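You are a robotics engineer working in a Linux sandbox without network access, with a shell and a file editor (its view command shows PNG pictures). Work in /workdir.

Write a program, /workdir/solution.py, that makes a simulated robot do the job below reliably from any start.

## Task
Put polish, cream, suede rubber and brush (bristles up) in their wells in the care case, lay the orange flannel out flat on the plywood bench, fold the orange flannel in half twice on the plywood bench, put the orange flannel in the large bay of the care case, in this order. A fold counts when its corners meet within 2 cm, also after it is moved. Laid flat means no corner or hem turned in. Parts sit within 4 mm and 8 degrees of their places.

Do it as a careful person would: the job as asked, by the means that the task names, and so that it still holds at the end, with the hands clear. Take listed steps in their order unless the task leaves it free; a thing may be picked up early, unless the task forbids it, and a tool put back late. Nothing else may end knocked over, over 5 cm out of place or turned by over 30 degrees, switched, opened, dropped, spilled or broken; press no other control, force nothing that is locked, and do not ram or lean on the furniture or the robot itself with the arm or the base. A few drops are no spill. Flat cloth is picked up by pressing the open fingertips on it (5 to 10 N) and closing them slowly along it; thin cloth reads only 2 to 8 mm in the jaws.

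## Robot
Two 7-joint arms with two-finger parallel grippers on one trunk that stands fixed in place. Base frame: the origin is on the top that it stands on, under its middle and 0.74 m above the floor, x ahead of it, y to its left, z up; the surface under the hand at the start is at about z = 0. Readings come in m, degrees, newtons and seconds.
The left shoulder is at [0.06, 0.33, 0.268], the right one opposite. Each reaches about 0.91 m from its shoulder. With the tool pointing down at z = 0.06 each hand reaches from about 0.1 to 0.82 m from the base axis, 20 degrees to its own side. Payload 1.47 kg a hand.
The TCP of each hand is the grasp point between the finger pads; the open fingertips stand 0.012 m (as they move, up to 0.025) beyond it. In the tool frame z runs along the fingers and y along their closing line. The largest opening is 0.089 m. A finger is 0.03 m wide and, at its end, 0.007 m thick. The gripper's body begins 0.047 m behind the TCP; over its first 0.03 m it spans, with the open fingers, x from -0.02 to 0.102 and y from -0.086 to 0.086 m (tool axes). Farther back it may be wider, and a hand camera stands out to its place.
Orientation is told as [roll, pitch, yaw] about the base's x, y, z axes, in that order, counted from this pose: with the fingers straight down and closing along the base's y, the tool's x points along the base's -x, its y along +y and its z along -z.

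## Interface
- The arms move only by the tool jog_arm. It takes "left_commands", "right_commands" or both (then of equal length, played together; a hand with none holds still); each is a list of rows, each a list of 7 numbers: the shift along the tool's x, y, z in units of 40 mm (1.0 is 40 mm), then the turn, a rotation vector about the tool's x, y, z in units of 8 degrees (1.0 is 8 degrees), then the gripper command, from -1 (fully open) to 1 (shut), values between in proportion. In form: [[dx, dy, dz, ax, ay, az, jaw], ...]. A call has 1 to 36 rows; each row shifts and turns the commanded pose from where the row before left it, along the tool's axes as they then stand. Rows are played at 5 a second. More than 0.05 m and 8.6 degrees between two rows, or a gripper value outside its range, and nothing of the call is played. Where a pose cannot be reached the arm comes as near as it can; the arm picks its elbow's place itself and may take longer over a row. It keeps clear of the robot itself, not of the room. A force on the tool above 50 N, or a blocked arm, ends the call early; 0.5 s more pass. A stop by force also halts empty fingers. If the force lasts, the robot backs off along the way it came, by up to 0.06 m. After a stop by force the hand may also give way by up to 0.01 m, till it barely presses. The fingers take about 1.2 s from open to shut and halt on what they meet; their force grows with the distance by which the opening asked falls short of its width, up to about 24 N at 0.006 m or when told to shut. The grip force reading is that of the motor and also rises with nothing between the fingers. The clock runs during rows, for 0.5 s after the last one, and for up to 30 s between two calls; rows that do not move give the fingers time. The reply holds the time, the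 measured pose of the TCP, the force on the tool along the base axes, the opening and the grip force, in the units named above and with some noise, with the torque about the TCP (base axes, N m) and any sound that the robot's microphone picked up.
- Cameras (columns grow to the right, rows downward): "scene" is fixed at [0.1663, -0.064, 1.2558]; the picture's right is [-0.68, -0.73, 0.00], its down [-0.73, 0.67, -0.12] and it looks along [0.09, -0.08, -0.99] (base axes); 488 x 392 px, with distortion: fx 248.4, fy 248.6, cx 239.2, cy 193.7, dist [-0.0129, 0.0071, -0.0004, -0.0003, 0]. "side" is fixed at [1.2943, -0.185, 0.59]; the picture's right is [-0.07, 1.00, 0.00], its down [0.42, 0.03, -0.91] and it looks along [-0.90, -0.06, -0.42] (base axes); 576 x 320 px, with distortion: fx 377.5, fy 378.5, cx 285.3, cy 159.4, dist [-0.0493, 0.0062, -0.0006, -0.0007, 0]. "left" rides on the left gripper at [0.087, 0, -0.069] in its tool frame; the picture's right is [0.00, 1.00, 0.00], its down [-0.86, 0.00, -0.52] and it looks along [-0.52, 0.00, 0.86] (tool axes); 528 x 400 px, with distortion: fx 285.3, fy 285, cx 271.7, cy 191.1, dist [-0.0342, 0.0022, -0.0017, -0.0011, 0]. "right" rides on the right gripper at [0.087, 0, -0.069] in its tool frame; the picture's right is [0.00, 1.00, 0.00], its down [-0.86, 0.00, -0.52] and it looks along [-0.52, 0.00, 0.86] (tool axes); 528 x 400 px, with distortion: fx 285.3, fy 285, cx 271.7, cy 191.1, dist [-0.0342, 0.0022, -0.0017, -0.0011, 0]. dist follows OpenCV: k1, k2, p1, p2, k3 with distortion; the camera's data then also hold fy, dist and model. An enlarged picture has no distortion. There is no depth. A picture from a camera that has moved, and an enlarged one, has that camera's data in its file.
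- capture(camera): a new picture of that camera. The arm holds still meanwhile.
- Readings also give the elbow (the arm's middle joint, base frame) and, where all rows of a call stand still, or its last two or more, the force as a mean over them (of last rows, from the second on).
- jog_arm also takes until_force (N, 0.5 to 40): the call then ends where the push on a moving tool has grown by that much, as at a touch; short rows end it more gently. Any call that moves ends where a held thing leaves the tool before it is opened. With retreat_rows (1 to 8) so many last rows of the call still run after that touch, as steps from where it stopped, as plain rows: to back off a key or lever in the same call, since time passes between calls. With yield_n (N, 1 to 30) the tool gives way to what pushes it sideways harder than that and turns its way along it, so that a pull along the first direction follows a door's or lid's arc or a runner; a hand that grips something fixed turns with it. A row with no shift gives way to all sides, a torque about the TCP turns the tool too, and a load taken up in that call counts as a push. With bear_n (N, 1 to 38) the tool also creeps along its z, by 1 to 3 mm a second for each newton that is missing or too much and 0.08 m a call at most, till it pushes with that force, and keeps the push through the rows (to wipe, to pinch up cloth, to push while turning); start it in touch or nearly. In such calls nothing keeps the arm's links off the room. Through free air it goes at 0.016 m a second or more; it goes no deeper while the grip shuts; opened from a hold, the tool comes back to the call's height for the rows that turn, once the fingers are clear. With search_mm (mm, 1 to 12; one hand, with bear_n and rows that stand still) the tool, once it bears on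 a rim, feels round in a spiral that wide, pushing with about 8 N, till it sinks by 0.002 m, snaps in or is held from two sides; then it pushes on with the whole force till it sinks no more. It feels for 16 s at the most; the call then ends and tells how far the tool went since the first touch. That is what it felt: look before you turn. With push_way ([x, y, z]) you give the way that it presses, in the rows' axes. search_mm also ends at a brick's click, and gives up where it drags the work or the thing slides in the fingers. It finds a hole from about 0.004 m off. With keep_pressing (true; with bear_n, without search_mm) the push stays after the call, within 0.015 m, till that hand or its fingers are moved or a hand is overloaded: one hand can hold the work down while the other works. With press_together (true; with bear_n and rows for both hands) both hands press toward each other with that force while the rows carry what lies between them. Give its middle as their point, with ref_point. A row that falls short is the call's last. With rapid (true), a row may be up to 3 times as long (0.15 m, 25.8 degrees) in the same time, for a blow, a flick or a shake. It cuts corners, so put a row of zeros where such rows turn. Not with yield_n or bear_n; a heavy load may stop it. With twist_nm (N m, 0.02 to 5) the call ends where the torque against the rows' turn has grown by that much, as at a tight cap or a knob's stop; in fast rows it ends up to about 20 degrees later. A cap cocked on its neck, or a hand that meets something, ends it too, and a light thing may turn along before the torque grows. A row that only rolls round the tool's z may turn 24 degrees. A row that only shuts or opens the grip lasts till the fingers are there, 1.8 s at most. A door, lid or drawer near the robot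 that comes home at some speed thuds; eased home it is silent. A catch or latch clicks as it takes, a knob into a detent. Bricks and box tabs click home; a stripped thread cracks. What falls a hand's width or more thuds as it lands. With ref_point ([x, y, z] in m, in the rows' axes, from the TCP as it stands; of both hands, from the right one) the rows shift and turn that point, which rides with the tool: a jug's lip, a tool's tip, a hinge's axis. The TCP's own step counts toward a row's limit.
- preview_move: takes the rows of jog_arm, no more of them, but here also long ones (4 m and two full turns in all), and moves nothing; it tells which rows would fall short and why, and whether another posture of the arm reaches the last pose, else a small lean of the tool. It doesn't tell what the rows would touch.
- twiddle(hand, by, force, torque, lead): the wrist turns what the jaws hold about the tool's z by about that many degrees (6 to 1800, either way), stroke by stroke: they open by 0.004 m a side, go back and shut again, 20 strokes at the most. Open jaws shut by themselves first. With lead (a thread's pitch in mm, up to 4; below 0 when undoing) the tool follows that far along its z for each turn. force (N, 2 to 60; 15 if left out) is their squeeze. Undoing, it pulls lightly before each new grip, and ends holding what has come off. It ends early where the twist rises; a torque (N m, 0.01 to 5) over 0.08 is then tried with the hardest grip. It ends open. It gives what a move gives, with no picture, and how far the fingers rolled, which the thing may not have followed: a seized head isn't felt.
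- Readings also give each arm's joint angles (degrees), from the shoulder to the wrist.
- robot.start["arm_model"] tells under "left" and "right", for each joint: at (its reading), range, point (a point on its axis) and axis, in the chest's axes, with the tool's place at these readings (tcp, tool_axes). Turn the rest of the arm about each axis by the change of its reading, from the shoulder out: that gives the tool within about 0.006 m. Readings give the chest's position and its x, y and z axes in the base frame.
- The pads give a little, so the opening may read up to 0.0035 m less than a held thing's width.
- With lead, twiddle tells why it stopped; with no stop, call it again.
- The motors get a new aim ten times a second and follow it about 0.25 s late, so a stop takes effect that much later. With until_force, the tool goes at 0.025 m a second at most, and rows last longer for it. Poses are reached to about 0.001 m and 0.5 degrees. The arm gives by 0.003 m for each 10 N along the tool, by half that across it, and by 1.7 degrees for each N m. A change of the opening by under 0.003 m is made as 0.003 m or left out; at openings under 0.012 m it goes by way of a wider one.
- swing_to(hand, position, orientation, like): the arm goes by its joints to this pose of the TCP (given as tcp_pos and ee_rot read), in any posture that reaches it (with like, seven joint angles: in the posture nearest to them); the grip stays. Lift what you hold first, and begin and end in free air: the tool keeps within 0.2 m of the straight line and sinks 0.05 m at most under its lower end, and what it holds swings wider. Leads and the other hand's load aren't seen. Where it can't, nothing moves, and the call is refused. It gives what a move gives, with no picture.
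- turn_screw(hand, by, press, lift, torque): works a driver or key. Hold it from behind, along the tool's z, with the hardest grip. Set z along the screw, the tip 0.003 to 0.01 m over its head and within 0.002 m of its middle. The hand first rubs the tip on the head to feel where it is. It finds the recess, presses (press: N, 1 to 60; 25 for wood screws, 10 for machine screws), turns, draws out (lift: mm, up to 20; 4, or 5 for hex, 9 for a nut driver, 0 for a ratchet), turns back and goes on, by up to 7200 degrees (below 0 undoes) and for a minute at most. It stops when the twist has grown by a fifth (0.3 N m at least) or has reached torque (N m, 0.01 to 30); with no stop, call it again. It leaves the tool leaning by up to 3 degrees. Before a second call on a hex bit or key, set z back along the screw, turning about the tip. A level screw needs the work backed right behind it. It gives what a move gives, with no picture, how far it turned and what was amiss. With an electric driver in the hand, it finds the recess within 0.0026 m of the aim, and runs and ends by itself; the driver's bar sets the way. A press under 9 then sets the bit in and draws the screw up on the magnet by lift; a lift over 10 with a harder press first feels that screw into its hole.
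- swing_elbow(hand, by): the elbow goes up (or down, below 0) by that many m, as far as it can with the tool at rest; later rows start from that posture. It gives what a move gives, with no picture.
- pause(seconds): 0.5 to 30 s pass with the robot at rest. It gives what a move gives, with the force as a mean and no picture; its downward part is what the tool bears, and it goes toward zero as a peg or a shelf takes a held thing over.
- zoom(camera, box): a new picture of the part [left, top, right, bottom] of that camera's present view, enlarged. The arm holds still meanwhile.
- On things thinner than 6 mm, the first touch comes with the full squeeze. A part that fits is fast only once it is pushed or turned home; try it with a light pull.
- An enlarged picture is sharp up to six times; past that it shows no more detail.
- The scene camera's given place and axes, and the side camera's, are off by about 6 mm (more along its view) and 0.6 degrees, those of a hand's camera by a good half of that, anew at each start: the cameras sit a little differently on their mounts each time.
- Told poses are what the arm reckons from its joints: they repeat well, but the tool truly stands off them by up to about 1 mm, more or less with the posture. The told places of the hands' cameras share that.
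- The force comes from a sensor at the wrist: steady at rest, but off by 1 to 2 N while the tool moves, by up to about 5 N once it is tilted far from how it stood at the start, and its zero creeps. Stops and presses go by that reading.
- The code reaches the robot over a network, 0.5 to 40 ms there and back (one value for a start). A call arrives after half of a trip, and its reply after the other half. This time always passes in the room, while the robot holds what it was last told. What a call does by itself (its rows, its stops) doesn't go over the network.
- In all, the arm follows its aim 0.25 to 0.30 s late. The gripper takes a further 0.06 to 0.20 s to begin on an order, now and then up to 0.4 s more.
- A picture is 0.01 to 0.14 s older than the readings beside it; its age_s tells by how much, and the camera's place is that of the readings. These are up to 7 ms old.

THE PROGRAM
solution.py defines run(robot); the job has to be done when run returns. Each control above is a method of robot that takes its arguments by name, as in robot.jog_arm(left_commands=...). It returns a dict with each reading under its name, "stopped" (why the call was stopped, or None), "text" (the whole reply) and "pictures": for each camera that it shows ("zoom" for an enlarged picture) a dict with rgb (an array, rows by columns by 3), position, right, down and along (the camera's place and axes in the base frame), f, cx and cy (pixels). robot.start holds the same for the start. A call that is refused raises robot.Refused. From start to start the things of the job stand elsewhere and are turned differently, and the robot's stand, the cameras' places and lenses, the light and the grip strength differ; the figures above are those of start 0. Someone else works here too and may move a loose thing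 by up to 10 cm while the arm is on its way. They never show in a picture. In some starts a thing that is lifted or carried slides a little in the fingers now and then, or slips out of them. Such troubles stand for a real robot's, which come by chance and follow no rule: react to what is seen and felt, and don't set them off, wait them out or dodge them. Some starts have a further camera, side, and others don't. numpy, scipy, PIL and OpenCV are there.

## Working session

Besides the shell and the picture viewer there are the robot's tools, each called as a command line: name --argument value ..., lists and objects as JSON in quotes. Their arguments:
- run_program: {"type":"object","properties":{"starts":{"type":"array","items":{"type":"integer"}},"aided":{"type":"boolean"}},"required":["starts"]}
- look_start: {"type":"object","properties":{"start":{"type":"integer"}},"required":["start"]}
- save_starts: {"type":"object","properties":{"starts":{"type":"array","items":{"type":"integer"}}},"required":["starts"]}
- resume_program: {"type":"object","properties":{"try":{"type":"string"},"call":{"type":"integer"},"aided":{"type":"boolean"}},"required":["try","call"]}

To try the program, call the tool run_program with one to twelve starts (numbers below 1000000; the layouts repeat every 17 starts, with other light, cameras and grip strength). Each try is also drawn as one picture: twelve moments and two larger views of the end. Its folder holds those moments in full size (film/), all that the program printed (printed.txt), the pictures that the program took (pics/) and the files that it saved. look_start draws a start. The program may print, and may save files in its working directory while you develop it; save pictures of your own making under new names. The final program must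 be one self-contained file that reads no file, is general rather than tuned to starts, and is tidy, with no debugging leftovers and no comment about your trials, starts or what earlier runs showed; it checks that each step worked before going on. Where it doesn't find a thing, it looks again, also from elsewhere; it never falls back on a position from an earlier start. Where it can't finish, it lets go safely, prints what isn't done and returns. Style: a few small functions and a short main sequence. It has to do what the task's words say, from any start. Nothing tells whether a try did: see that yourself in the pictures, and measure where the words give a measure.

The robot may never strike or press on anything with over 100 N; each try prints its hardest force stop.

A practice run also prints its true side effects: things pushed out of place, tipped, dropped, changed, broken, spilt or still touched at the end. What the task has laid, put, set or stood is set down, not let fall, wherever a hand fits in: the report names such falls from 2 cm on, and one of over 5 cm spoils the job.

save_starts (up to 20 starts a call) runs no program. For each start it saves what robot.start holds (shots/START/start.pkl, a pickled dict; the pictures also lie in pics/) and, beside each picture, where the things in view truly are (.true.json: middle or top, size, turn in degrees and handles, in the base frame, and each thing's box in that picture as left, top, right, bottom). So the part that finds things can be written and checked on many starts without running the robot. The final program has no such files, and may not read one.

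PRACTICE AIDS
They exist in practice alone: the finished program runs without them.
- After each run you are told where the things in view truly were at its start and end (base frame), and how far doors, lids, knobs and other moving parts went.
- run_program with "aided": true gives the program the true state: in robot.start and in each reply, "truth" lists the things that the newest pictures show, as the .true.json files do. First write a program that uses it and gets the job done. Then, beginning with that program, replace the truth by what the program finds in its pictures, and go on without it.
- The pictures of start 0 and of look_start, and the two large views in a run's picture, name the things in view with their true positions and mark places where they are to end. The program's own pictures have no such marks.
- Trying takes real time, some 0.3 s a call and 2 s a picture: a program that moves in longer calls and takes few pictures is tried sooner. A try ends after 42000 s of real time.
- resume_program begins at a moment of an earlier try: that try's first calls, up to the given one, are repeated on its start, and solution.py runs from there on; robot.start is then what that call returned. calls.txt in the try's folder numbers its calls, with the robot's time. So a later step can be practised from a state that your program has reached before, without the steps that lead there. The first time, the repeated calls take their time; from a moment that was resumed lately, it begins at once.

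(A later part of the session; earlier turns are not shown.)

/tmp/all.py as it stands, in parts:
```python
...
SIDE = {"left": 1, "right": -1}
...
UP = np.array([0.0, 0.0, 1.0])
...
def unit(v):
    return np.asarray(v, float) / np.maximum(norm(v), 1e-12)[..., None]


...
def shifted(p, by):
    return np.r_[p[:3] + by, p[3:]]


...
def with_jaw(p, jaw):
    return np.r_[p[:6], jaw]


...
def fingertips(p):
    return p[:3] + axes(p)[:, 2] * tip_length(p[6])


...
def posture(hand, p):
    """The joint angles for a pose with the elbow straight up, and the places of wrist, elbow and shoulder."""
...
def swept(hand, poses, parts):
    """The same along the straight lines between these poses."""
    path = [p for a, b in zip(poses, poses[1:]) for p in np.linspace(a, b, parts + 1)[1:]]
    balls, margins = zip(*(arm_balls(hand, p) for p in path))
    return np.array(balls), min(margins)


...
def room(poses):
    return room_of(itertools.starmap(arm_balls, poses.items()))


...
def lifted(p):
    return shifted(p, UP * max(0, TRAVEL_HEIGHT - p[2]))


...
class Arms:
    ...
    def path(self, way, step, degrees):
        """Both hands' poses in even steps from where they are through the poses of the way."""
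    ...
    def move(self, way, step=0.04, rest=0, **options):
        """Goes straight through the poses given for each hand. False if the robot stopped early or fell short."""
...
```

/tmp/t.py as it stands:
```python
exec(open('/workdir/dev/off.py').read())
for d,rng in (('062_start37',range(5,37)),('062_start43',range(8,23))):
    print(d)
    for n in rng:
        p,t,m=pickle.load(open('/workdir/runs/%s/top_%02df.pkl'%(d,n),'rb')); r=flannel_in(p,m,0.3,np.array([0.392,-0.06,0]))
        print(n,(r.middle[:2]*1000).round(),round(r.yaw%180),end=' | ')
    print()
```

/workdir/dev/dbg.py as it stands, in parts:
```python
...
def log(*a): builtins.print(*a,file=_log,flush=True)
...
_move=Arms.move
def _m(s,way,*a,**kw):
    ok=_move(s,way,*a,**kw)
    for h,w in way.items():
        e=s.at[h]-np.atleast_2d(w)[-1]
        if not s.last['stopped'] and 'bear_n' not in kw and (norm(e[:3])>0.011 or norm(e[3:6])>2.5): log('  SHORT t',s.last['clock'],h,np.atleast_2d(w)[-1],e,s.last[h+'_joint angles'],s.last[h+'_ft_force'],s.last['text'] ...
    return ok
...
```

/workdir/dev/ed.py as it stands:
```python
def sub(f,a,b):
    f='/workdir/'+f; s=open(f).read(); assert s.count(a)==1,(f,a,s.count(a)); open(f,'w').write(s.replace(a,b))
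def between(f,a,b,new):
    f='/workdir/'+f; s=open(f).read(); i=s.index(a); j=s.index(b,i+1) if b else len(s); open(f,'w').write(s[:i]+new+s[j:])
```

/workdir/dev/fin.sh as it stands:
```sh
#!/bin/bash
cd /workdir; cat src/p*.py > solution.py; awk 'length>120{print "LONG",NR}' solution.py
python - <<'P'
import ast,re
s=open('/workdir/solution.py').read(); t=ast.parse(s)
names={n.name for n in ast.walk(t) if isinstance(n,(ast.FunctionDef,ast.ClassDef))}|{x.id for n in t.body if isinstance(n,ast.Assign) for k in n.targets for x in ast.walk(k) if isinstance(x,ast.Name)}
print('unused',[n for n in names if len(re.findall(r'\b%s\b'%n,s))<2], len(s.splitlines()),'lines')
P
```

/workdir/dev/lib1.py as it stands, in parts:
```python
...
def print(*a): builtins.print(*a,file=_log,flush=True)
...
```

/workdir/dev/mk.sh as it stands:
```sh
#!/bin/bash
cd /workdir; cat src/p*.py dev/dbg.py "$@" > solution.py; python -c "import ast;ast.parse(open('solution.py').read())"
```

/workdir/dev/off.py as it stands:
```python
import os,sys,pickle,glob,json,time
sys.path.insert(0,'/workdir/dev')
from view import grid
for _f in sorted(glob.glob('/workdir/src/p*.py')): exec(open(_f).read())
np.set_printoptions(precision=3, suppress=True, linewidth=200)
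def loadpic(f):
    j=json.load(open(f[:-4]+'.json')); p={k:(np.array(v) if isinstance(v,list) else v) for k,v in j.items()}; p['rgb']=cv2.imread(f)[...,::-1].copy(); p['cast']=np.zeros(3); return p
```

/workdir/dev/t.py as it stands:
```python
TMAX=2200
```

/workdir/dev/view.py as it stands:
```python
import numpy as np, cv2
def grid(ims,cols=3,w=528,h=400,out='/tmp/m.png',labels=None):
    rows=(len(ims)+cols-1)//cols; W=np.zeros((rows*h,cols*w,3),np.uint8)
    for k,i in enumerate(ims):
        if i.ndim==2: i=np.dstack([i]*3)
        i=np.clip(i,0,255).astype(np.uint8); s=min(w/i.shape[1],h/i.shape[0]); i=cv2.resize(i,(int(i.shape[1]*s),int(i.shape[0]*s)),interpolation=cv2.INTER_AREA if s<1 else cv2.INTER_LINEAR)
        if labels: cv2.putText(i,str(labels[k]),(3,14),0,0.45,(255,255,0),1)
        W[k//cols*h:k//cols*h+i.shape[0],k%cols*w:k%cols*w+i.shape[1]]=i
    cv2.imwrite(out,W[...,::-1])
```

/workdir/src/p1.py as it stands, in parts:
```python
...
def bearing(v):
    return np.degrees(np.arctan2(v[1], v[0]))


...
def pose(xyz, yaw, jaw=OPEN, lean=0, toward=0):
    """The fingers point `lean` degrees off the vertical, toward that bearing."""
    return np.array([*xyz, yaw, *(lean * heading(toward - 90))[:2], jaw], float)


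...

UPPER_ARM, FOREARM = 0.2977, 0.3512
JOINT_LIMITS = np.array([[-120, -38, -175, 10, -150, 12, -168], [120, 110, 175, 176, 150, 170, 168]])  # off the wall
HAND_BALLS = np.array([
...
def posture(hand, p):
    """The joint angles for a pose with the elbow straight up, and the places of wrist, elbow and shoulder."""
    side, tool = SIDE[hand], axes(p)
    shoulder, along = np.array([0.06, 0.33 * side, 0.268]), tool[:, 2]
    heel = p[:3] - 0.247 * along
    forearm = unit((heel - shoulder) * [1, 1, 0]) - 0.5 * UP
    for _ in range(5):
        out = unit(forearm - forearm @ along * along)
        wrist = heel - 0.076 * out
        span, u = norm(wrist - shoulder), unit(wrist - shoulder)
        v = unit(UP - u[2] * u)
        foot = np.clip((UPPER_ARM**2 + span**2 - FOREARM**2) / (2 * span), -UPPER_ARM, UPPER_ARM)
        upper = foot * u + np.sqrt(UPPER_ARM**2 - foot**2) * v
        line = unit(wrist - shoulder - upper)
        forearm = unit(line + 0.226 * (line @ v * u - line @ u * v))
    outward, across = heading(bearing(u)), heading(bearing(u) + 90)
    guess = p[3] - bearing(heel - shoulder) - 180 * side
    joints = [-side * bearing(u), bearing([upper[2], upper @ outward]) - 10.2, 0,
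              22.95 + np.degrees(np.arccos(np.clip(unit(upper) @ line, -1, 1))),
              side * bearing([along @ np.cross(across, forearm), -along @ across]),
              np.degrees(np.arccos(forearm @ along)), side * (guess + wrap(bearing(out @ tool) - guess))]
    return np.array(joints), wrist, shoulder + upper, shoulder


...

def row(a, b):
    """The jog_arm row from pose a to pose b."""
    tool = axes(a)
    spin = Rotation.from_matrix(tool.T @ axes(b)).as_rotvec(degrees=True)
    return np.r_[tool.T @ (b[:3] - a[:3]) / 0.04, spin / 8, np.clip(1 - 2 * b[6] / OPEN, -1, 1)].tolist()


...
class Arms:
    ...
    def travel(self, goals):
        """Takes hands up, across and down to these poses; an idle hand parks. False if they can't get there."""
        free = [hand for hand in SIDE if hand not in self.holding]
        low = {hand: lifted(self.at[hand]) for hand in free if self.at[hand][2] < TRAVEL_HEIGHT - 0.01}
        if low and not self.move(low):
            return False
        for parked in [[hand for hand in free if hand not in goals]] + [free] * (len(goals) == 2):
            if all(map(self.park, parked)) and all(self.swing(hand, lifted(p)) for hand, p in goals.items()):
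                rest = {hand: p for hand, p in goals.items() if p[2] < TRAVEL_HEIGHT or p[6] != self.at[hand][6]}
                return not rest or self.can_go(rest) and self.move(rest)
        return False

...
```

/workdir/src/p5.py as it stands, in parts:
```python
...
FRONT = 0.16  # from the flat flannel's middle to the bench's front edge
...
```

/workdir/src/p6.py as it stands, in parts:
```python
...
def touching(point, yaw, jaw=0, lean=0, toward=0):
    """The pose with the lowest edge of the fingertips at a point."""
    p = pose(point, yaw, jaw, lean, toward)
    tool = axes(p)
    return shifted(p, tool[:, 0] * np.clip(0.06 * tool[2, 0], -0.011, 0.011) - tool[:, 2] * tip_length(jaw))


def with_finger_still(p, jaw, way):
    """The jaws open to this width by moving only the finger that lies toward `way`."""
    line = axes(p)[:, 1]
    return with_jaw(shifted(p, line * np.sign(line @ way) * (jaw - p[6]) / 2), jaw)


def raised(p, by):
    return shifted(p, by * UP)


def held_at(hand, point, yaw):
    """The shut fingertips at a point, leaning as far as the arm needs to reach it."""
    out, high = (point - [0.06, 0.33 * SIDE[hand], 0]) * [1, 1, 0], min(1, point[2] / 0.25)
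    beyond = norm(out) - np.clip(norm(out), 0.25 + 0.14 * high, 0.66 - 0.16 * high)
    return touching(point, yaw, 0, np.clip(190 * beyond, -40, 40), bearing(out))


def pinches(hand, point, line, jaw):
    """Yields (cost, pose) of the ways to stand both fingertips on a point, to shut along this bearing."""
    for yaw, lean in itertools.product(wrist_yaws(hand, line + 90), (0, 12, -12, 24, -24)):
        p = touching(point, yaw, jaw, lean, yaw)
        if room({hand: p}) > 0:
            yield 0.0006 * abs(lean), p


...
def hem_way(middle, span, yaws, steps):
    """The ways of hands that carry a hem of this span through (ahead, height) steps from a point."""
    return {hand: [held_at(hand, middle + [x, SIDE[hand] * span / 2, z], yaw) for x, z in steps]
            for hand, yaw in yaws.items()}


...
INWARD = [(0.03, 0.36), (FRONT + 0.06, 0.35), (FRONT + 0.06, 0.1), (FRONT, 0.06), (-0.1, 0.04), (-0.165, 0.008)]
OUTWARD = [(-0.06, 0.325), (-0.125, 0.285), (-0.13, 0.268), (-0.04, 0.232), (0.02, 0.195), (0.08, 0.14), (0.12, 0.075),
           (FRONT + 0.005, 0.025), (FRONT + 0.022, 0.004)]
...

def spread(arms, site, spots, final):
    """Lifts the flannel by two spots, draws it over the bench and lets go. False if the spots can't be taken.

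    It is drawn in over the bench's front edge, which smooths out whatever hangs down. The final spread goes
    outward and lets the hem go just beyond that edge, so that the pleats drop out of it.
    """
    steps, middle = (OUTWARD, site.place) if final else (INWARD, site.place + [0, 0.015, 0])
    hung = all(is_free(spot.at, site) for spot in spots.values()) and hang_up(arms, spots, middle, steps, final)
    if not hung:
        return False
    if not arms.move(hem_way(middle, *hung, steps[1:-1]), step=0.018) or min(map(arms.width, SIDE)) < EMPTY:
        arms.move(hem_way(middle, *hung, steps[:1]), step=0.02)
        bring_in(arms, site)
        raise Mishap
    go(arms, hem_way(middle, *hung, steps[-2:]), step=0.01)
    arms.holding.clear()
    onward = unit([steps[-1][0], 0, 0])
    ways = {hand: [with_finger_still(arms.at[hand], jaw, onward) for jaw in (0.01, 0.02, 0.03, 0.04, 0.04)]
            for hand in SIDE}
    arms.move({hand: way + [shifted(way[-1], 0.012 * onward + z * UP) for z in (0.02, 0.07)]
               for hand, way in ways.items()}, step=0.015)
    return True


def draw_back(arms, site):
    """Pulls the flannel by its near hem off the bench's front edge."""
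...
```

```bash
cd /workdir && dev/fin.sh; for s in 120 209 210 211 212 213 214 215 216 217 218 219; do echo "== $s"; grep -E "STOP|MISHAP|SHORT|REFUSED|feel|case_still_at.*False|PRESS|TRAIL|^site|END|pick.*False" runs/099_start$s/log.txt | cut -c1-130; grep -E "^#.*\[[012]\] " runs/099_start$s/log.txt | awk '{k=$0; sub(/.* s[0-9]+ /,"",k); c=substr(k,1,3); if(c!=p) print "   ",substr($0,1,135); p=c}'; done
```

```text
unused ['run', '__init__'] 1589 lines
== 120
  STOP t 302.8 stopped in row 6 (left hand): the held thing left the tool; the commanded pose is now the measured o jog_arm {} [[7
site [ 0.392 -0.11   0.039] edge err out/along [0.1 7.3] front err 1.3 cast {'left': array([-0.0158, -0.0258,  0.    ]), 'right': 
END t943 open 0.27 G 12 [[1, -2, 23], [-5, -3, 25], [2, 4, 18], [2, 1, 19]]
    #6 f t725 [301, 299] dent 6 r7/3 s102 [0] open 1.00 g [293, 293] z [1, 1, 1, 1]
    #7 f t778 [300, 153] dent 7 r5/2 s52 [1] open 0.52 top-low [[-4, 0, 1], [-4, 3, 0]]
    #9 f t831 [154, 152] dent 6 r11/1 s26 [2] open 0.26 G 8 [[0, 3, 5], [2, -1, 7], [-2, -3, 1], [-1, 1, 1]]
== 209
site [ 0.392 -0.061 -0.111] edge err out/along [-0.1  5.5] front err 1.1 cast {'left': array([0.0712, 0.026 , 0.    ]), 'right': a
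END t849 open 0.27 G 8 [[-1, 2, 24], [1, -1, 18], [1, -4, 19], [0, 3, 22]]
    #8 f t641 [299, 299] dent 7 r5/3 s101 [0] open 1.00 g [293, 293] z [1, 1, 1, 1]
    #9 f t694 [298, 152] dent 5 r3/1 s51 [1] open 0.52 top-low [[-1, -3, 1], [-6, -2, 1]]
    #11 f t743 [154, 150] dent 6 r11/3 s26 [2] open 0.26 G 10 [[-3, -2, 7], [4, -1, 1], [2, 5, 3], [-3, -1, 5]]
== 210
site [ 0.393 -0.062  0.23 ] edge err out/along [0.6 4.2] front err 2.6 cast {'left': array([-0.0028, -0.0461,  0.    ]), 'right': 
END t759 open 0.27 G 15 [[4, 2, 18], [-7, -3, 27], [2, 4, 25], [1, -2, 21]]
    #5 f t541 [299, 299] dent 6 r4/2 s102 [0] open 1.00 g [294, 295] z [2, 2, 1, 2]
    #6 f t599 [302, 151] dent 6 r3/1 s52 [1] open 0.52 top-low [[-3, 5, 1], [-3, 6, 4]]
    #8 f t649 [153, 152] dent 7 r11/1 s26 [2] open 0.27 G 10 [[-1, 1, 1], [4, -2, 8], [-6, -2, 6], [3, 2, 3]]
== 211
pick t=296 (False, 0.066)
  feel [ -0.5  -0.1 -10.6] 
site [ 0.443 -0.11   0.173] edge err out/along [0.5 7.7] front err -0.2 cast {'left': array([-0.0435, -0.0294,  0.    ]), 'right':
  MISHAP t569 flatten:1421><genexpr>:1421>spread:1727>spread:1376>hang_up:1285>pinch:1714>pinch:1195>go:1156 [0.0012, 0.0024]
  STOP t 612.9 stopped in row 5 (left hand): the held thing left the tool; the commanded pose is now the measured o jog_arm {} [[3
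  MISHAP t613 flatten:1421><genexpr>:1421>spread:1727>spread:1376>hang_up:1285>pinch:1714>pinch:1195>go:1156 [0.0, 0.0024]
  STOP t 704.5 stopped (left hand): the arm was blocked (upper arm on something outside); the commanded pose is now swing_to {'han
END t1139 open 0.26 G 9 [[2, 2, 18], [2, 0, 19], [1, 0, 21], [-5, -2, 24]]
    #10 f t921 [300, 298] dent 7 r8/3 s101 [0] open 1.00 g [293, 294] z [1, 1, 1, 1]
    #11 f t977 [301, 152] dent 7 r4/2 s52 [1] open 0.53 top-low [[-3, 2, 3], [-5, 4, 0]]
    #13 f t1027 [152, 150] dent 4 r11/1 s26 [2] open 0.27 G 6 [[-1, -1, 1], [1, 2, 2], [-2, 2, 3], [2, -2, 6]]
== 212
site [ 0.392 -0.059  0.154] edge err out/along [-1.1  6.3] front err 0.1 cast {'left': array([0.0324, 0.0475, 0.    ]), 'right': a
END t845 open 0.27 G 13 [[4, 3, 21], [-5, -3, 27], [-2, 1, 25], [3, -1, 23]]
    #7 f t631 [300, 297] dent 6 r5/4 s101 [0] open 1.00 g [291, 294] z [1, 1, 1, 5]
    #8 f t684 [301, 151] dent 7 r4/2 s51 [1] open 0.53 top-low [[-1, 2, 2], [-5, 5, 3]]
    #10 f t737 [154, 149] dent 6 r16/1 s26 [2] open 0.27 G 11 [[-3, 0, 3], [4, 0, 11], [0, -2, 8], [0, 2, 4]]
== 213
  STOP t 125.4 stopped in row 12 (left hand): the held thing left the tool; the commanded pose is now the measured  jog_arm {} [[5
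  STOP t 230.9 stopped in row 5 (left hand): the held thing left the tool; the commanded pose is now the measured o jog_arm {} [[5
site [ 0.391 -0.061  0.018] edge err out/along [-1.7  6.2] front err 0.4 cast {'left': array([-0.0212,  0.0015,  0.    ]), 'right'
  MISHAP t536 flatten:1421><genexpr>:1421>spread:1727>spread:1376>hang_up:1285>pinch:1714>pinch:1199 [0.0344, 0.0668]
END t896 open 0.27 G 7 [[0, 1, 24], [-2, -1, 18], [-1, 0, 20], [3, 0, 22]]
    #7 f t687 [300, 299] dent 7 r4/3 s102 [0] open 1.00 g [294, 294] z [1, 1, 2, 1]
    #8 f t739 [301, 153] dent 6 r4/2 s52 [1] open 0.52 top-low [[-3, -4, 0], [-3, -3, 2]]
    #10 f t789 [156, 151] dent 6 r10/2 s26 [2] open 0.27 G 11 [[-3, -1, 6], [5, -3, 1], [2, 0, 3], [-4, 3, 4]]
== 214
  feel [ 0.8  0.1 -9.4] 
site [ 0.398 -0.059 -1.275] edge err out/along [-3.1  7.4] front err -1.2 cast {'left': array([-0.0013,  0.0146,  0.    ]), 'right
END t754 open 0.27 G 14 [[-1, 5, 22], [2, -3, 19], [3, 0, 18], [-4, -2, 30]]
    #5 f t550 [299, 299] dent 9 r7/4 s101 [0] open 1.00 g [288, 291] z [12, 1, 1, 2]
    #6 f t598 [301, 152] dent 7 r6/2 s51 [1] open 0.50 top-low [[2, -2, 14], [0, 5, 2]]
    #8 f t648 [154, 151] dent 8 r10/2 s26 [2] open 0.27 G 19 [[-4, -4, 2], [3, 4, 2], [-1, 2, 1], [2, -2, 19]]
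== 215
site [ 0.392 -0.06  -0.13 ] edge err out/along [-0.2  7.9] front err 0.3 cast {'left': array([0.039 , 0.0251, 0.    ]), 'right': a
END t684 open 0.27 G 7 [[-1, 0, 25], [-1, 2, 22], [1, -1, 20], [1, -1, 18]]
    #5 f t464 [301, 297] dent 8 r6/4 s101 [0] open 1.00 g [292, 294] z [1, 2, 1, 3]
    #6 f t520 [301, 151] dent 5 r3/1 s52 [1] open 0.52 top-low [[-1, -4, 2], [-2, -3, 3]]
    #8 f t572 [153, 152] dent 6 r7/1 s26 [2] open 0.27 G 8 [[-3, -2, 5], [-2, 0, 4], [1, 2, 3], [4, 0, 1]]
== 216
  feel [ 0.1 -1.2 -8.9] 
site [ 0.393 -0.059 -2.839] edge err out/along [2.3 4.6] front err 4.7 cast {'left': array([0.0422, 0.0622, 0.    ]), 'right': arr
END t817 open 0.26 G 9 [[0, 4, 23], [-2, -4, 18], [-1, -3, 20], [3, 3, 22]]
    #6 f t605 [301, 299] dent 6 r5/4 s102 [0] open 1.00 g [293, 296] z [1, 1, 1, 1]
    #7 f t659 [302, 152] dent 6 r3/1 s52 [1] open 0.52 top-low [[-6, -3, 0], [-5, -3, 1]]
    #9 f t708 [156, 151] dent 6 r9/4 s26 [2] open 0.27 G 14 [[-6, -3, 7], [7, -2, 1], [4, 3, 3], [-5, 2, 5]]
== 217
  feel [ 0.3 -0.9 -7.7] 
site [ 0.394 -0.06  -0.046] edge err out/along [-1.   9.3] front err -1.2 cast {'left': array([-0.0124, -0.0036,  0.    ]), 'right
END t1030 open 0.26 G 8 [[0, 1, 20], [-1, 1, 22], [-1, -1, 25], [2, -1, 18]]
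    #9 f t819 [298, 297] dent 6 r5/3 s100 [0] open 0.99 g [293, 293] z [1, 1, 2, 1]
    #10 f t871 [300, 150] dent 6 r4/1 s51 [1] open 0.50 top-low [[-2, -3, 1], [1, -2, 1]]
    #12 f t923 [152, 150] dent 5 r10/2 s26 [2] open 0.27 G 8 [[-1, -1, 2], [0, 1, 5], [0, -1, 9], [1, 1, 1]]
== 218
  STOP t 207.9 stopped in row 7 (left hand): the held thing left the tool; the commanded pose is now the measured o jog_arm {} [[6
  feel [-0.2  0.  -8.8] 
site [ 0.392 -0.06  -0.373] edge err out/along [-0.3  4.3] front err 1.5 cast {'left': array([-0.0179, -0.0073,  0.    ]), 'right'
END t1026 open 0.27 G 8 [[1, 1, 18], [2, -2, 19], [1, 2, 21], [-4, -1, 23]]
    #7 f t812 [298, 298] dent 6 r6/4 s100 [0] open 0.98 g [293, 293] z [1, 1, 2, 1]
    #8 f t866 [300, 150] dent 8 r4/3 s51 [1] open 0.52 top-low [[-1, 2, 2], [-5, 5, 0]]
    #10 f t917 [151, 151] dent 5 r12/1 s26 [2] open 0.27 G 7 [[-2, -1, 1], [3, 3, 2], [-3, 0, 4], [2, -2, 6]]
== 219
  feel [ 0.5  1.2 -8.5] 
site [ 0.393 -0.061 -0.375] edge err out/along [-1.8  8.1] front err -3.4 cast {'left': array([0.0035, 0.0357, 0.    ]), 'right': 
  MISHAP t481 flatten:1421><genexpr>:1421>spread:1727>spread:1376>hang_up:1285>pinch:1714>pinch:1199 [0.0343, 0.0671]
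END t915 open 0.27 G 11 [[3, 1, 24], [4, 3, 20], [-4, -2, 26], [-3, -2, 24]]
    #8 f t692 [296, 295] dent 6 r5/3 s99 [0] open 1.00 g [290, 293] z [10, 1, 1, 2]
    #9 f t758 [297, 149] dent 6 r4/2 s50 [1] open 0.50 top-low [[0, -2, 4], [-1, 2, 11]]
    #11 f t808 [151, 148] dent 6 r12/2 s25 [2] open 0.27 G 13 [[-1, 0, 9], [-4, -2, 1], [3, 1, 11], [3, 1, 9]]
```

```bash
cd /workdir && grep -n -B8 -A10 "STOP t 704" runs/099_start211/log.txt | cut -c1-620; grep -n -B7 -A8 " 704.5 " runs/099_start211/calls.txt; grep -h "POSTURE\|no travel" runs/099_start*/log.txt | cut -c1-200; echo; grep -H "blocked\|50 N\|force on" runs/0[5-9]*/log.txt | cut -c1-520 | tail -20
```

```text
60-  STOP t 612.9 stopped in row 5 (left hand): the held thing left the tool; the commanded pose is now the measured o jog_arm {} [[34.2, 10.8, -10.8, 135.5, 4.6, 33.8, 42.2], [54.9, 17.6, 4.2, 129.7, 5.2, 21.2, -18.8]]
61-   NOPINCH d15-c0</0/45 l=2.4 r1=1.5 [0.0, 2.4]
62-  MISHAP t613 flatten:1421><genexpr>:1421>spread:1727>spread:1376>hang_up:1285>pinch:1714>pinch:1195>go:1156 [0.0, 0.0024]
63-#5 f t628 [281, 262] dent 70 r20/20 s62 [] open 0.62 g [121, 204] z [2, 2, 1, 1]
64-   empty34 [0.0, 2.4]
65-   empty45 [0.0]
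66-   pinch a0-F2</0/-45 l=1.2 r=1.6 [2.4, 2.4]
67-   sp 148>148
68:  STOP t 704.5 stopped (left hand): the arm was blocked (upper arm on something outside); the commanded pose is now swing_to {'hand': 'right', 'position': [0.27, -0.69, 0.2], 'orientation': [0.0, 0.0, 140.00000000000003], 'like': [-59.74356283647073, -8.24067941248324, 0.0, 130.71461118279265, -0.0, 57.541161483154966, -19.743562836470716]} [[12.3, -50.2, 10.9, 170.6, 8.8, 65.4, 105.0], [54.5, 9.5, 13.3, 121.6, -3.0, 50.2, 24.8]]
69-  POSTURE right [ 0.27 -0.69  0.2 ] [-60.  -8.   0. 131.  -0.  58. -20.] [54.5, 9.5, 13.3, 121.6, -3.0, 50.2, 24.8]
70-#6 f t715 [293, 229] dent 85 r24/24 s60 [] open 0.60 g [116, 170] z [2, 1, 1, 13]
71-   pinch d1-a2 l2=1.9 r=1.6 [2.4, 2.4]
72-   sp 225>225
73-#7 f t773 [303, 290] dent 11 r20/19 s97 [] open 0.98 g [281, 287] z [5, 3, 1, 1]
74-   pinch c0-b0 l=1.2 r=1.1 [2.8, 2.8]
75-   sp 237>249
76-#8 f t842 [300, 269] dent 6 r12/7 s92 [] open 0.91 g [235, 236] z [1, 11, 8, 1]
77-   pinch d2-a1 l=1.1 r=1.2 [2.8, 2.8]
78-   EDGE
408-408 693.1 s jog_arm
409-409 694.7 s pause
410-410 697.0 s jog_arm
411-411 698.6 s pause
412-412 701.4 s jog_arm
413-413 702.9 s pause
414-414 703.8 s jog_arm
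415:415 704.5 s swing_to
416-416 707.1 s swing_to
417-417 709.8 s swing_to
418-418 712.1 s swing_to
419-419 712.1 s preview_move
420-420 712.9 s jog_arm
421-421 713.0 s zoom
422-422 714.7 s swing_to
423-423 714.7 s zoom
  POSTURE right [ 0.27 -0.69  0.2 ] [-60.  -8.   0. 131.  -0.  58. -20.] [54.5, 9.5, 13.3, 121.6, -3.0, 50.2, 24.8]
  POSTURE left [ 0.15 -0.11  0.14] [  76.    1.    0.  134.   11.   41. -100.] [57.7, 1.4, 17.8, 133.3, 10.4, 41.0, -99.5]
  POSTURE left [ 0.18 -0.08  0.14] [ 73.  -0.   0. 134.   0.  47. 148.] [58.1, -0.2, 15.5, 133.6, -0.1, 46.6, 148.6]
  POSTURE left [ 0.29 -0.06  0.15] [ 61.   1.   0. 129.  -6.  47.  65.] [44.6, 1.2, 16.3, 129.3, -6.6, 47.3, 65.3]

runs/057_start25/log.txt:  STOP t 147.9 stopped in row 5 (right hand): the arm was blocked (hand on the other arm); the commanded pose is no jog_arm {} [[-6.6, -8.5, -13.8, 157.5, -4.1, 31.7, 28.7], [66.4, 44.8, 0.7, 74.9, 0.7, 52.3, -7.1]]
runs/065_start58/log.txt:  STOP t 736.1 stopped (left hand): the force on the tool passed its limit at 58 N (the readings are from after the swing_to {'hand': 'right', 'position': [0.27, -0.69, 0.2], 'orientation': [0.0, 0.0, 140.00000000000003], 'like': [-59.74356283647073, -8.24067941248324, 0.0, 130.71461118279265, -0.0, 57.541161483154966, -19.743562836470716]} [[16.0, -34.6, 9.4, 161.6, 6.5, 58.1, 112.2], [54.5, 9.1, 3.1, 120.4, -4.1, 52.4, -62.5]]
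runs/065_start58/log.txt:  STOP t 1244.5 stopped in row 1 (left hand): the force on the tool passed its limit at 59 N (the readings are from  jog_arm {} [[36.5, -41.8, -13.1, 170.9, -7.0, 56.9, 125.1], [75.4, 11.2, -4.4, 123.6, -3.6, 42.6, 160.0]]
runs/092_start107/log.txt:#2 end open 0.25 G 13 [[3, 5, 60], [-2, -5, 54], [-1, 1, 54], [-1, -1, 57]] [-0.4 -0.4  2.2] 0.0046 [ 0.4399 -0.1871  0.0387] stopped in row 28 (left hand): the force on the tool changed by as much as was asked; the commanded pose now lies on the row's line, as far along as the tool got
runs/099_start211/log.txt:  STOP t 704.5 stopped (left hand): the arm was blocked (upper arm on something outside); the commanded pose is now swing_to {'hand': 'right', 'position': [0.27, -0.69, 0.2], 'orientation': [0.0, 0.0, 140.00000000000003], 'like': [-59.74356283647073, -8.24067941248324, 0.0, 130.71461118279265, -0.0, 57.541161483154966, -19.743562836470716]} [[12.3, -50.2, 10.9, 170.6, 8.8, 65.4, 105.0], [54.5, 9.5, 13.3, 121.6, -3.0, 50.2, 24.8]]
```

View /workdir/runs/099_start211/film.png

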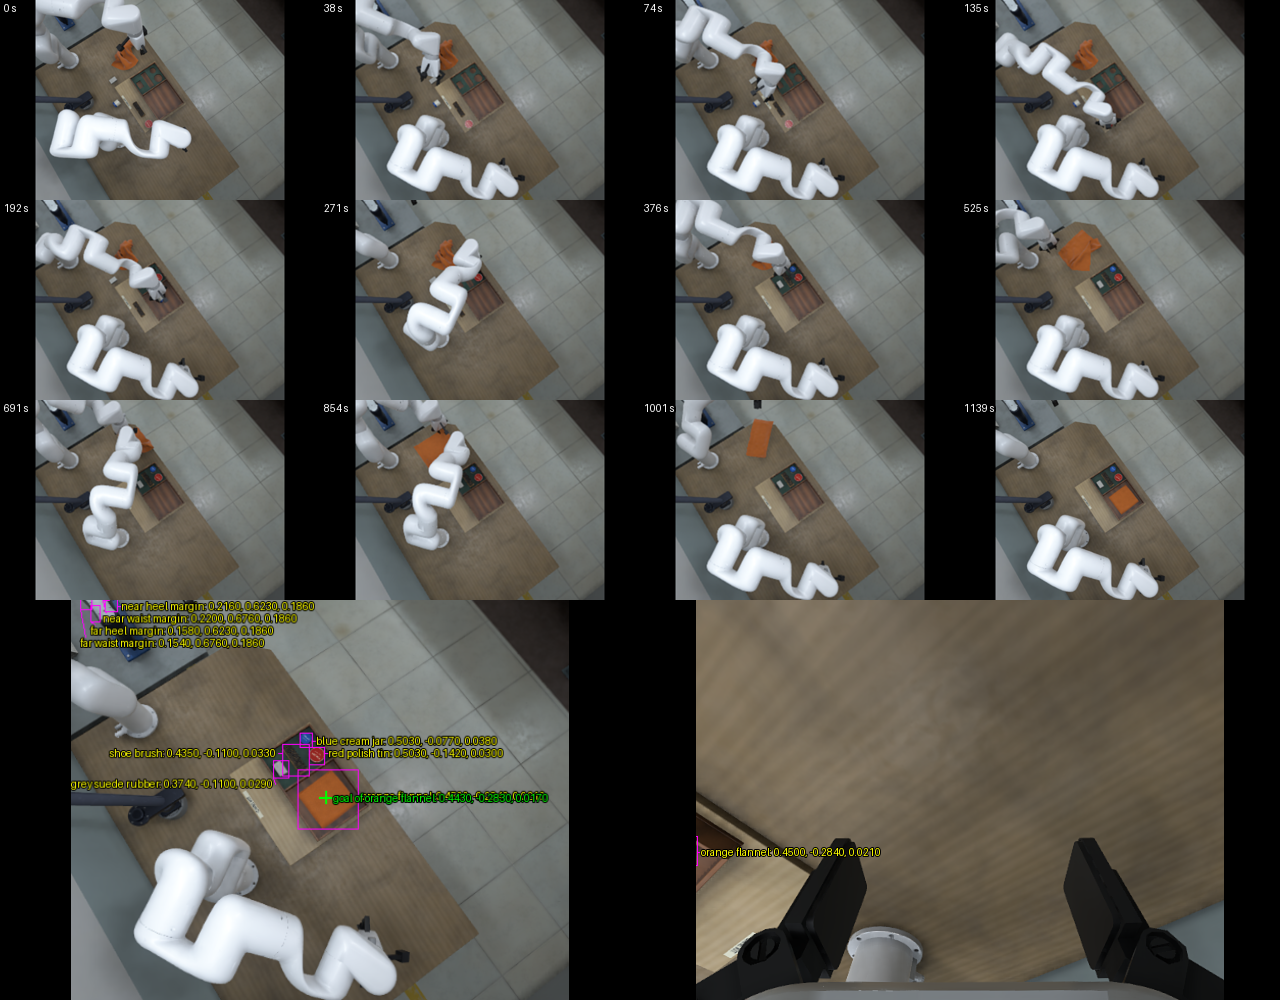

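```bash
cd /workdir && python - <<'P'
exec(open('/workdir/dev/off.py').read())
for place in ([0.387,0.21,0],[0.437,0.16,0],[0.387,0.16,0],[0.437,0.21,0]):
  for span in (0.148,0.26):
    for yaw in (90,180,270):
        w=hem_way(np.add(place,[0,0.015,0]),span,{'left':yaw},INWARD)['left']; on=np.array([-1.,0,0])
        a=with_finger_still(w[-1],0.04,on); b=shifted(a,0.012*on+0.07*UP); c=lifted(b)
        print(place[:2],span,yaw,'lean',w[-1][4:6].round(0),[(posture('left',p)[0][[1,3]].round(0).tolist(),round(1000*room({'left':p}))) for p in (w[-2],w[-1],a,b,c)])
P
```

```text
[0.387, 0.21] 0.148 90 lean [ 3. 17.] [([-23.0, 168.0], 15), ([-20.0, 174.0], 5), ([-27.0, 177.0], -2), ([-48.0, 174.0], -20), ([-52.0, 170.0], -27)]
[0.387, 0.21] 0.148 180 lean [ 3. 17.] [([-25.0, 170.0], 12), ([-24.0, 175.0], 1), ([-22.0, 174.0], 3), ([-43.0, 172.0], -9), ([-47.0, 168.0], -18)]
[0.387, 0.21] 0.148 270 lean [ 3. 17.] [([-23.0, 168.0], 15), ([-20.0, 174.0], 5), ([-27.0, 177.0], -2), ([-48.0, 174.0], -20), ([-52.0, 170.0], -27)]
[0.387, 0.21] 0.26 90 lean [-3. 17.] [([-23.0, 168.0], 15), ([-20.0, 174.0], 5), ([-27.0, 177.0], -2), ([-48.0, 174.0], -20), ([-52.0, 171.0], -27)]
[0.387, 0.21] 0.26 180 lean [-3. 17.] [([-25.0, 170.0], 12), ([-24.0, 175.0], 1), ([-23.0, 175.0], 3), ([-43.0, 172.0], -10), ([-47.0, 169.0], -18)]
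[0.387, 0.21] 0.26 270 lean [-3. 17.] [([-23.0, 168.0], 15), ([-20.0, 174.0], 5), ([-27.0, 177.0], -2), ([-48.0, 174.0], -20), ([-52.0, 171.0], -27)]
[0.437, 0.16] 0.148 90 lean [2. 5.] [([-16.0, 165.0], 22), ([-18.0, 173.0], 6), ([-23.0, 176.0], -1), ([-45.0, 174.0], -14), ([-49.0, 170.0], -22)]
[0.437, 0.16] 0.148 180 lean [2. 5.] [([-16.0, 165.0], 22), ([-19.0, 174.0], 5), ([-17.0, 172.0], 8), ([-37.0, 170.0], 2), ([-42.0, 167.0], -8)]
[0.437, 0.16] 0.148 270 lean [2. 5.] [([-16.0, 165.0], 22), ([-18.0, 173.0], 6), ([-23.0, 176.0], -1), ([-45.0, 174.0], -14), ([-49.0, 170.0], -22)]
[0.437, 0.16] 0.26 90 lean [1. 8.] [([-19.0, 167.0], 18), ([-19.0, 173.0], 6), ([-25.0, 177.0], -1), ([-46.0, 174.0], -16), ([-50.0, 171.0], -24)]
[0.437, 0.16] 0.26 180 lean [1. 8.] [([-19.0, 167.0], 18), ([-21.0, 174.0], 3), ([-20.0, 174.0], 4), ([-41.0, 172.0], -5), ([-45.0, 168.0], -14)]
[0.437, 0.16] 0.26 270 lean [1. 8.] [([-19.0, 167.0], 18), ([-19.0, 173.0], 6), ([-25.0, 177.0], -1), ([-46.0, 174.0], -16), ([-50.0, 171.0], -24)]
[0.387, 0.16] 0.148 90 lean [ 6. 12.] [([-22.0, 168.0], 15), ([-21.0, 174.0], 5), ([-27.0, 177.0], -2), ([-47.0, 174.0], -19), ([-51.0, 170.0], -26)]
[0.387, 0.16] 0.148 180 lean [ 6. 12.] [([-24.0, 169.0], 13), ([-23.0, 175.0], 2), ([-20.0, 173.0], 6), ([-40.0, 171.0], -3), ([-44.0, 167.0], -12)]
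[0.387, 0.16] 0.148 270 lean [ 6. 12.] [([-22.0, 168.0], 15), ([-21.0, 174.0], 5), ([-27.0, 177.0], -2), ([-47.0, 174.0], -19), ([-51.0, 170.0], -26)]
[0.387, 0.16] 0.26 90 lean [ 3. 17.] [([-23.0, 168.0], 15), ([-20.0, 174.0], 5), ([-27.0, 177.0], -2), ([-48.0, 174.0], -20), ([-52.0, 171.0], -27)]
[0.387, 0.16] 0.26 180 lean [ 3. 17.] [([-25.0, 170.0], 12), ([-24.0, 175.0], 1), ([-23.0, 175.0], 3), ([-43.0, 172.0], -10), ([-47.0, 169.0], -18)]
[0.387, 0.16] 0.26 270 lean [ 3. 17.] [([-23.0, 168.0], 15), ([-20.0, 174.0], 5), ([-27.0, 177.0], -2), ([-48.0, 174.0], -20), ([-52.0, 171.0], -27)]
[0.437, 0.21] 0.148 90 lean [1. 8.] [([-19.0, 167.0], 18), ([-19.0, 173.0], 6), ([-25.0, 177.0], -1), ([-46.0, 174.0], -16), ([-50.0, 171.0], -24)]
[0.437, 0.21] 0.148 180 lean [1. 8.] [([-19.0, 167.0], 18), ([-21.0, 174.0], 3), ([-20.0, 174.0], 5), ([-40.0, 172.0], -5), ([-45.0, 168.0], -14)]
[0.437, 0.21] 0.148 270 lean [1. 8.] [([-19.0, 167.0], 18), ([-19.0, 173.0], 6), ([-25.0, 177.0], -1), ([-46.0, 174.0], -16), ([-50.0, 171.0], -24)]
[0.437, 0.21] 0.26 90 lean [-1.  8.] [([-19.0, 167.0], 18), ([-19.0, 173.0], 6), ([-25.0, 177.0], -1), ([-46.0, 174.0], -16), ([-50.0, 171.0], -24)]
[0.437, 0.21] 0.26 180 lean [-1.  8.] [([-19.0, 167.0], 18), ([-21.0, 174.0], 3), ([-20.0, 174.0], 4), ([-41.0, 172.0], -5), ([-45.0, 168.0], -14)]
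[0.437, 0.21] 0.26 270 lean [-1.  8.] [([-19.0, 167.0], 18), ([-19.0, 173.0], 6), ([-25.0, 177.0], -1), ([-46.0, 174.0], -16), ([-50.0, 171.0], -24)]
```

```bash
cd /workdir && python - <<'P'
exec(open('/workdir/dev/ed.py').read())
between('src/p6.py','''    onward = unit([steps[-1][0], 0, 0])
''','''    return True


def draw_back''','''    arms.move({hand: leaving_way(hand, arms.at[hand], unit([steps[-1][0], 0, 0])) for hand in SIDE}, step=0.015)
''')
sub('src/p6.py','''def spread(arms, site, spots, final):''','''def leaving_way(hand, p, onward):
    """The leading finger opens, and the hand rises off the hem, leaning as its arm needs."""
    way = [with_finger_still(p, jaw, onward) for jaw in (0.01, 0.02, 0.03, 0.04, 0.04)]
    way.append(shifted(way[-1], 0.012 * onward + 0.015 * UP))
    return way + [with_jaw(held_at(hand, fingertips(way[-1]) - back * onward + z * UP, p[3]), 0.04)
                  for back, z in ((0, 0.05), (0.035, 0.11))]


def spread(arms, site, spots, final):''')
sub('dev/dbg.py','''    ok=_move(s,way,*a,**kw)
''','''    P=s.path(way,0.03,15); least=min((room({**s.at,**dict(zip(way,q))}),i) for i,q in enumerate(P))
    ok=_move(s,way,*a,**kw)
    if least[0]<-0.006 and least[1]>0 or min(s.last[h+'_joint angles'][1] for h in SIDE)<-41:
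        import sys; q={**s.at,**dict(zip(way,P[least[1]]))}
        log('  TIGHT t',s.last['clock'],sys._getframe(2).f_code.co_name,sys._getframe(1).f_code.co_name,'%.0f at %d/%d'%(1000*least[0],least[1],len(P)-1),[round(1000*room({h:q[h]})) for h in SIDE],[posture(h,q[h])[0].round().astype(int).tolist() for h in SIDE],[s.last[h+'_joint angles'][1] for h in SIDE])
''')
exec(open('/workdir/dev/off.py').read())
for steps,dy in ((INWARD,0.015),(OUTWARD,0)):
 for place in ([0.387,0.21,0],[0.437,0.16,0],[0.387,0.16,0],[0.437,0.21,0]):
  for span,yl,yr in ((0.148,270,-270),(0.26,270,-90),(0.26,180,-180)):
        w=hem_way(np.add(place,[0,dy,0]),span,{'left':yl,'right':yr},steps); on=unit([steps[-1][0],0,0])
        L={h:leaving_way(h,w[h][-1],on)[-4:] for h in SIDE}
        print(place[:2],span,yl,[(posture('left',p)[0][[1,3]].round(0).astype(int).tolist(),round(1000*room({'left':p})),round(1000*room({'right':q})),round(1000*room({'left':p,'right':q}))) for p,q in zip(*L.values())],round(1000*room({h:w[h][-1] for h in SIDE})),L['left'][-1][2].round(3))
P
```

```text
[0.387, 0.21] 0.148 270 [([-27, 177], -2, 9, -2), ([-36, 178], -5, 6, -5), ([-26, 164], 23, 6, 6), ([-26, 153], 24, 14, 14)] 5 0.161
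[0.387, 0.21] 0.26 270 [([-27, 177], -2, 37, -2), ([-36, 178], -5, 40, -5), ([-26, 164], 24, 40, 24), ([-26, 153], 24, 62, 24)] 5 0.161
[0.387, 0.21] 0.26 180 [([-23, 175], 3, 41, 3), ([-30, 176], -1, 45, -1), ([-29, 165], 18, 50, 18), ([-29, 154], 18, 73, 18)] 1 0.163
[0.437, 0.16] 0.148 270 [([-23, 176], -1, 24, -1), ([-31, 178], -4, 21, -4), ([-27, 163], 22, 21, 16), ([-26, 152], 23, 29, 17)] 6 0.159
[0.437, 0.16] 0.26 270 [([-25, 177], -1, 33, -1), ([-33, 178], -5, 38, -5), ([-26, 163], 23, 55, 23), ([-26, 152], 24, 72, 24)] 6 0.159
[0.437, 0.16] 0.26 180 [([-20, 174], 4, 37, 4), ([-28, 176], 1, 41, 1), ([-29, 165], 18, 58, 18), ([-29, 153], 19, 79, 19)] 3 0.161
[0.387, 0.16] 0.148 270 [([-27, 177], -2, 12, -2), ([-35, 178], -5, 10, -5), ([-28, 164], 21, 10, 10), ([-27, 153], 22, 18, 18)] 5 0.162
[0.387, 0.16] 0.26 270 [([-27, 177], -2, 31, -2), ([-36, 178], -5, 36, -5), ([-26, 164], 24, 52, 24), ([-26, 153], 24, 64, 24)] 5 0.161
[0.387, 0.16] 0.26 180 [([-23, 175], 3, 34, 3), ([-30, 176], -1, 39, -1), ([-29, 165], 18, 56, 18), ([-29, 154], 18, 73, 18)] 1 0.163
[0.437, 0.21] 0.148 270 [([-25, 177], -1, 20, -1), ([-33, 178], -5, 17, -5), ([-26, 163], 23, 17, 17), ([-26, 152], 24, 24, 24)] 6 0.159
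[0.437, 0.21] 0.26 270 [([-25, 177], -1, 40, -1), ([-33, 178], -5, 44, -5), ([-26, 163], 23, 60, 23), ([-26, 152], 24, 80, 24)] 6 0.159
[0.437, 0.21] 0.26 180 [([-20, 174], 4, 45, 4), ([-28, 176], 1, 48, 1), ([-29, 165], 18, 63, 18), ([-29, 153], 19, 83, 19)] 3 0.161
[0.387, 0.21] 0.148 270 [([28, 114], 51, 39, 18), ([28, 111], 57, 30, 18), ([23, 110], 70, 45, 33), ([12, 115], 83, 43, 38)] 18 0.154
[0.387, 0.21] 0.26 270 [([28, 115], 50, 49, 49), ([28, 112], 57, 39, 39), ([23, 110], 70, 60, 60), ([11, 115], 82, 61, 61)] 47 0.154
[0.387, 0.21] 0.26 180 [([25, 119], 47, 74, 47), ([25, 116], 53, 67, 53), ([20, 115], 67, 72, 67), ([8, 120], 80, 74, 74)] 47 0.154
[0.437, 0.16] 0.148 270 [([37, 99], 63, 37, 19), ([37, 96], 70, 27, 19), ([33, 94], 82, 41, 34), ([22, 101], 91, 40, 38)] 19 0.154
[0.437, 0.16] 0.26 270 [([36, 101], 62, 42, 42), ([36, 98], 68, 32, 32), ([32, 96], 80, 54, 54), ([21, 103], 90, 56, 56)] 57 0.154
[0.437, 0.16] 0.26 180 [([33, 107], 57, 69, 57), ([33, 104], 63, 59, 59), ([28, 102], 76, 67, 67), ([17, 108], 86, 69, 69)] 57 0.154
[0.387, 0.16] 0.148 270 [([29, 113], 52, 45, 12), ([29, 109], 58, 35, 12), ([24, 108], 72, 59, 25), ([13, 113], 83, 60, 28)] 12 0.154
[0.387, 0.16] 0.26 270 [([28, 114], 51, 74, 51), ([28, 111], 57, 68, 57), ([23, 110], 70, 72, 70), ([12, 115], 82, 74, 74)] 47 0.154
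[0.387, 0.16] 0.26 180 [([25, 120], 47, 70, 47), ([25, 117], 53, 76, 53), ([19, 115], 67, 83, 67), ([8, 120], 80, 87, 80)] 47 0.154
[0.437, 0.21] 0.148 270 [([36, 101], 62, 30, 27), ([36, 98], 68, 21, 21), ([32, 96], 80, 27, 27), ([21, 102], 90, 24, 24)] 26 0.154
[0.437, 0.21] 0.26 270 [([36, 102], 61, 38, 38), ([36, 98], 68, 28, 28), ([31, 97], 80, 42, 42), ([20, 103], 89, 42, 42)] 54 0.154
[0.437, 0.21] 0.26 180 [([33, 107], 57, 63, 57), ([33, 103], 63, 53, 53), ([28, 102], 76, 55, 55), ([17, 108], 86, 55, 55)] 52 0.154
```

```bash
cd /workdir && python - <<'P'
exec(open('/workdir/dev/off.py').read())
for place in ([0.387,0.21,0],[0.437,0.21,0],[0.387,0.16,0]):
    for inside in (0.03,0.055,0.085):
        ends=np.array([[place[0]-0.1,place[1],0],np.subtract(place,[FRONT,0,0])])+[inside,0.085,0]; O=[]
        for line in (0,90):
            for cost,p in pinches('left',ends[0],line,0.01):
                e=shifted(p,ends[1]-ends[0]); m=swept('left',[raised(p,0.08),p,e],1)[1]
                if m>-0.005: O.append((3*cost+0.00002*abs(abs(p[3])-180)-min(m,0.02),p[3:6].round(),round(m*1000),[posture('left',q)[0][[1,3]].round().tolist() for q in (raised(e,0.04),lifted(e))]))
        print(place,inside,sorted(O,key=lambda o:o[0])[:1])
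P
```

```text
[0.387, 0.21, 0] 0.03 [(np.float64(0.017003144027636075), array([180.,   0.,  12.]), 5, [[-30.0, 172.0], [-42.0, 166.0]])]
[0.387, 0.21, 0] 0.055 [(np.float64(0.004305451482191359), array([180.,   0.,   0.]), -4, [[-33.0, 177.0], [-47.0, 171.0]])]
[0.387, 0.21, 0] 0.085 [(np.float64(-0.007159492556652424), array([180.,   0.,   0.]), 7, [[-25.0, 171.0], [-38.0, 166.0]])]
[0.437, 0.21, 0] 0.03 [(np.float64(-0.0052528535664761195), array([180.,   0.,   0.]), 5, [[-26.0, 172.0], [-40.0, 167.0]])]
[0.437, 0.21, 0] 0.055 [(np.float64(-0.014789673737524538), array([180.,   0.,   0.]), 15, [[-20.0, 168.0], [-33.0, 163.0]])]
[0.437, 0.21, 0] 0.085 [(np.float64(-0.0182218725872983), array([180.,   0.,   0.]), 18, [[-13.0, 162.0], [-25.0, 158.0]])]
[0.387, 0.16, 0] 0.03 [(np.float64(0.01237897094381865), array([180.,   0.,  12.]), 9, [[-26.0, 170.0], [-38.0, 164.0]])]
[0.387, 0.16, 0] 0.055 [(np.float64(-0.0007206247966132082), array([180.,   0.,   0.]), 1, [[-29.0, 175.0], [-43.0, 169.0]])]
[0.387, 0.16, 0] 0.085 [(np.float64(-0.011596987048501546), array([180.,   0.,   0.]), 12, [[-22.0, 169.0], [-35.0, 164.0]])]
```

```bash
cd /workdir && python - <<'P'
exec(open('/workdir/dev/ed.py').read())
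sub('src/p1.py','UPPER_ARM, FOREARM = 0.2977, 0.3512\n','SHOULDER = {hand: np.array([0.06, 0.33 * side, 0.268]) for hand, side in SIDE.items()}\nUPPER_ARM, FOREARM = 0.2977, 0.3512\n')
sub('src/p1.py','shoulder, along = np.array([0.06, 0.33 * side, 0.268]), tool[:, 2]','shoulder, along = SHOULDER[hand], tool[:, 2]')
sub('src/p6.py','(point - [0.06, 0.33 * SIDE[hand], 0]) * [1, 1, 0]','(point - SHOULDER[hand]) * [1, 1, 0]')
sub('src/p1.py','''def row(a, b):''','''def risen(hand, p):
    """The pose lifted, with the fingers leaning toward the shoulder if the elbow would else come near the wall."""
    inward = pose([0, 0, 0], 0, 0, 1, bearing(SHOULDER[hand] - p[:3]))
    poses = [lifted(p) + lean * inward for lean in (0, 6, 12, 18)]
    return next((q for q in poses if room({hand: q}) > 0), poses[0])


def row(a, b):''')
sub('src/p1.py','low = {hand: lifted(self.at[hand]) for hand','low = {hand: risen(hand, self.at[hand]) for hand')
exec(open('/workdir/dev/off.py').read())
p=touching(np.array([0.282,0.295,0.04]),180,0.01); q=risen('left',p); print(q,posture('left',lifted(p))[0],posture('left',q)[0])
P
dev/fin.sh && dev/mk.sh dev/d2.py dev/t.py
```

```text
[  0.282   0.295   0.135 180.      1.869  11.854   0.01 ] [  8.959 -47.46    0.    170.701   0.     56.775   8.959] [  8.959 -33.109   0.    161.11   -0.     64.014   8.959]
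unused ['__init__', 'run'] 1601 lines
```

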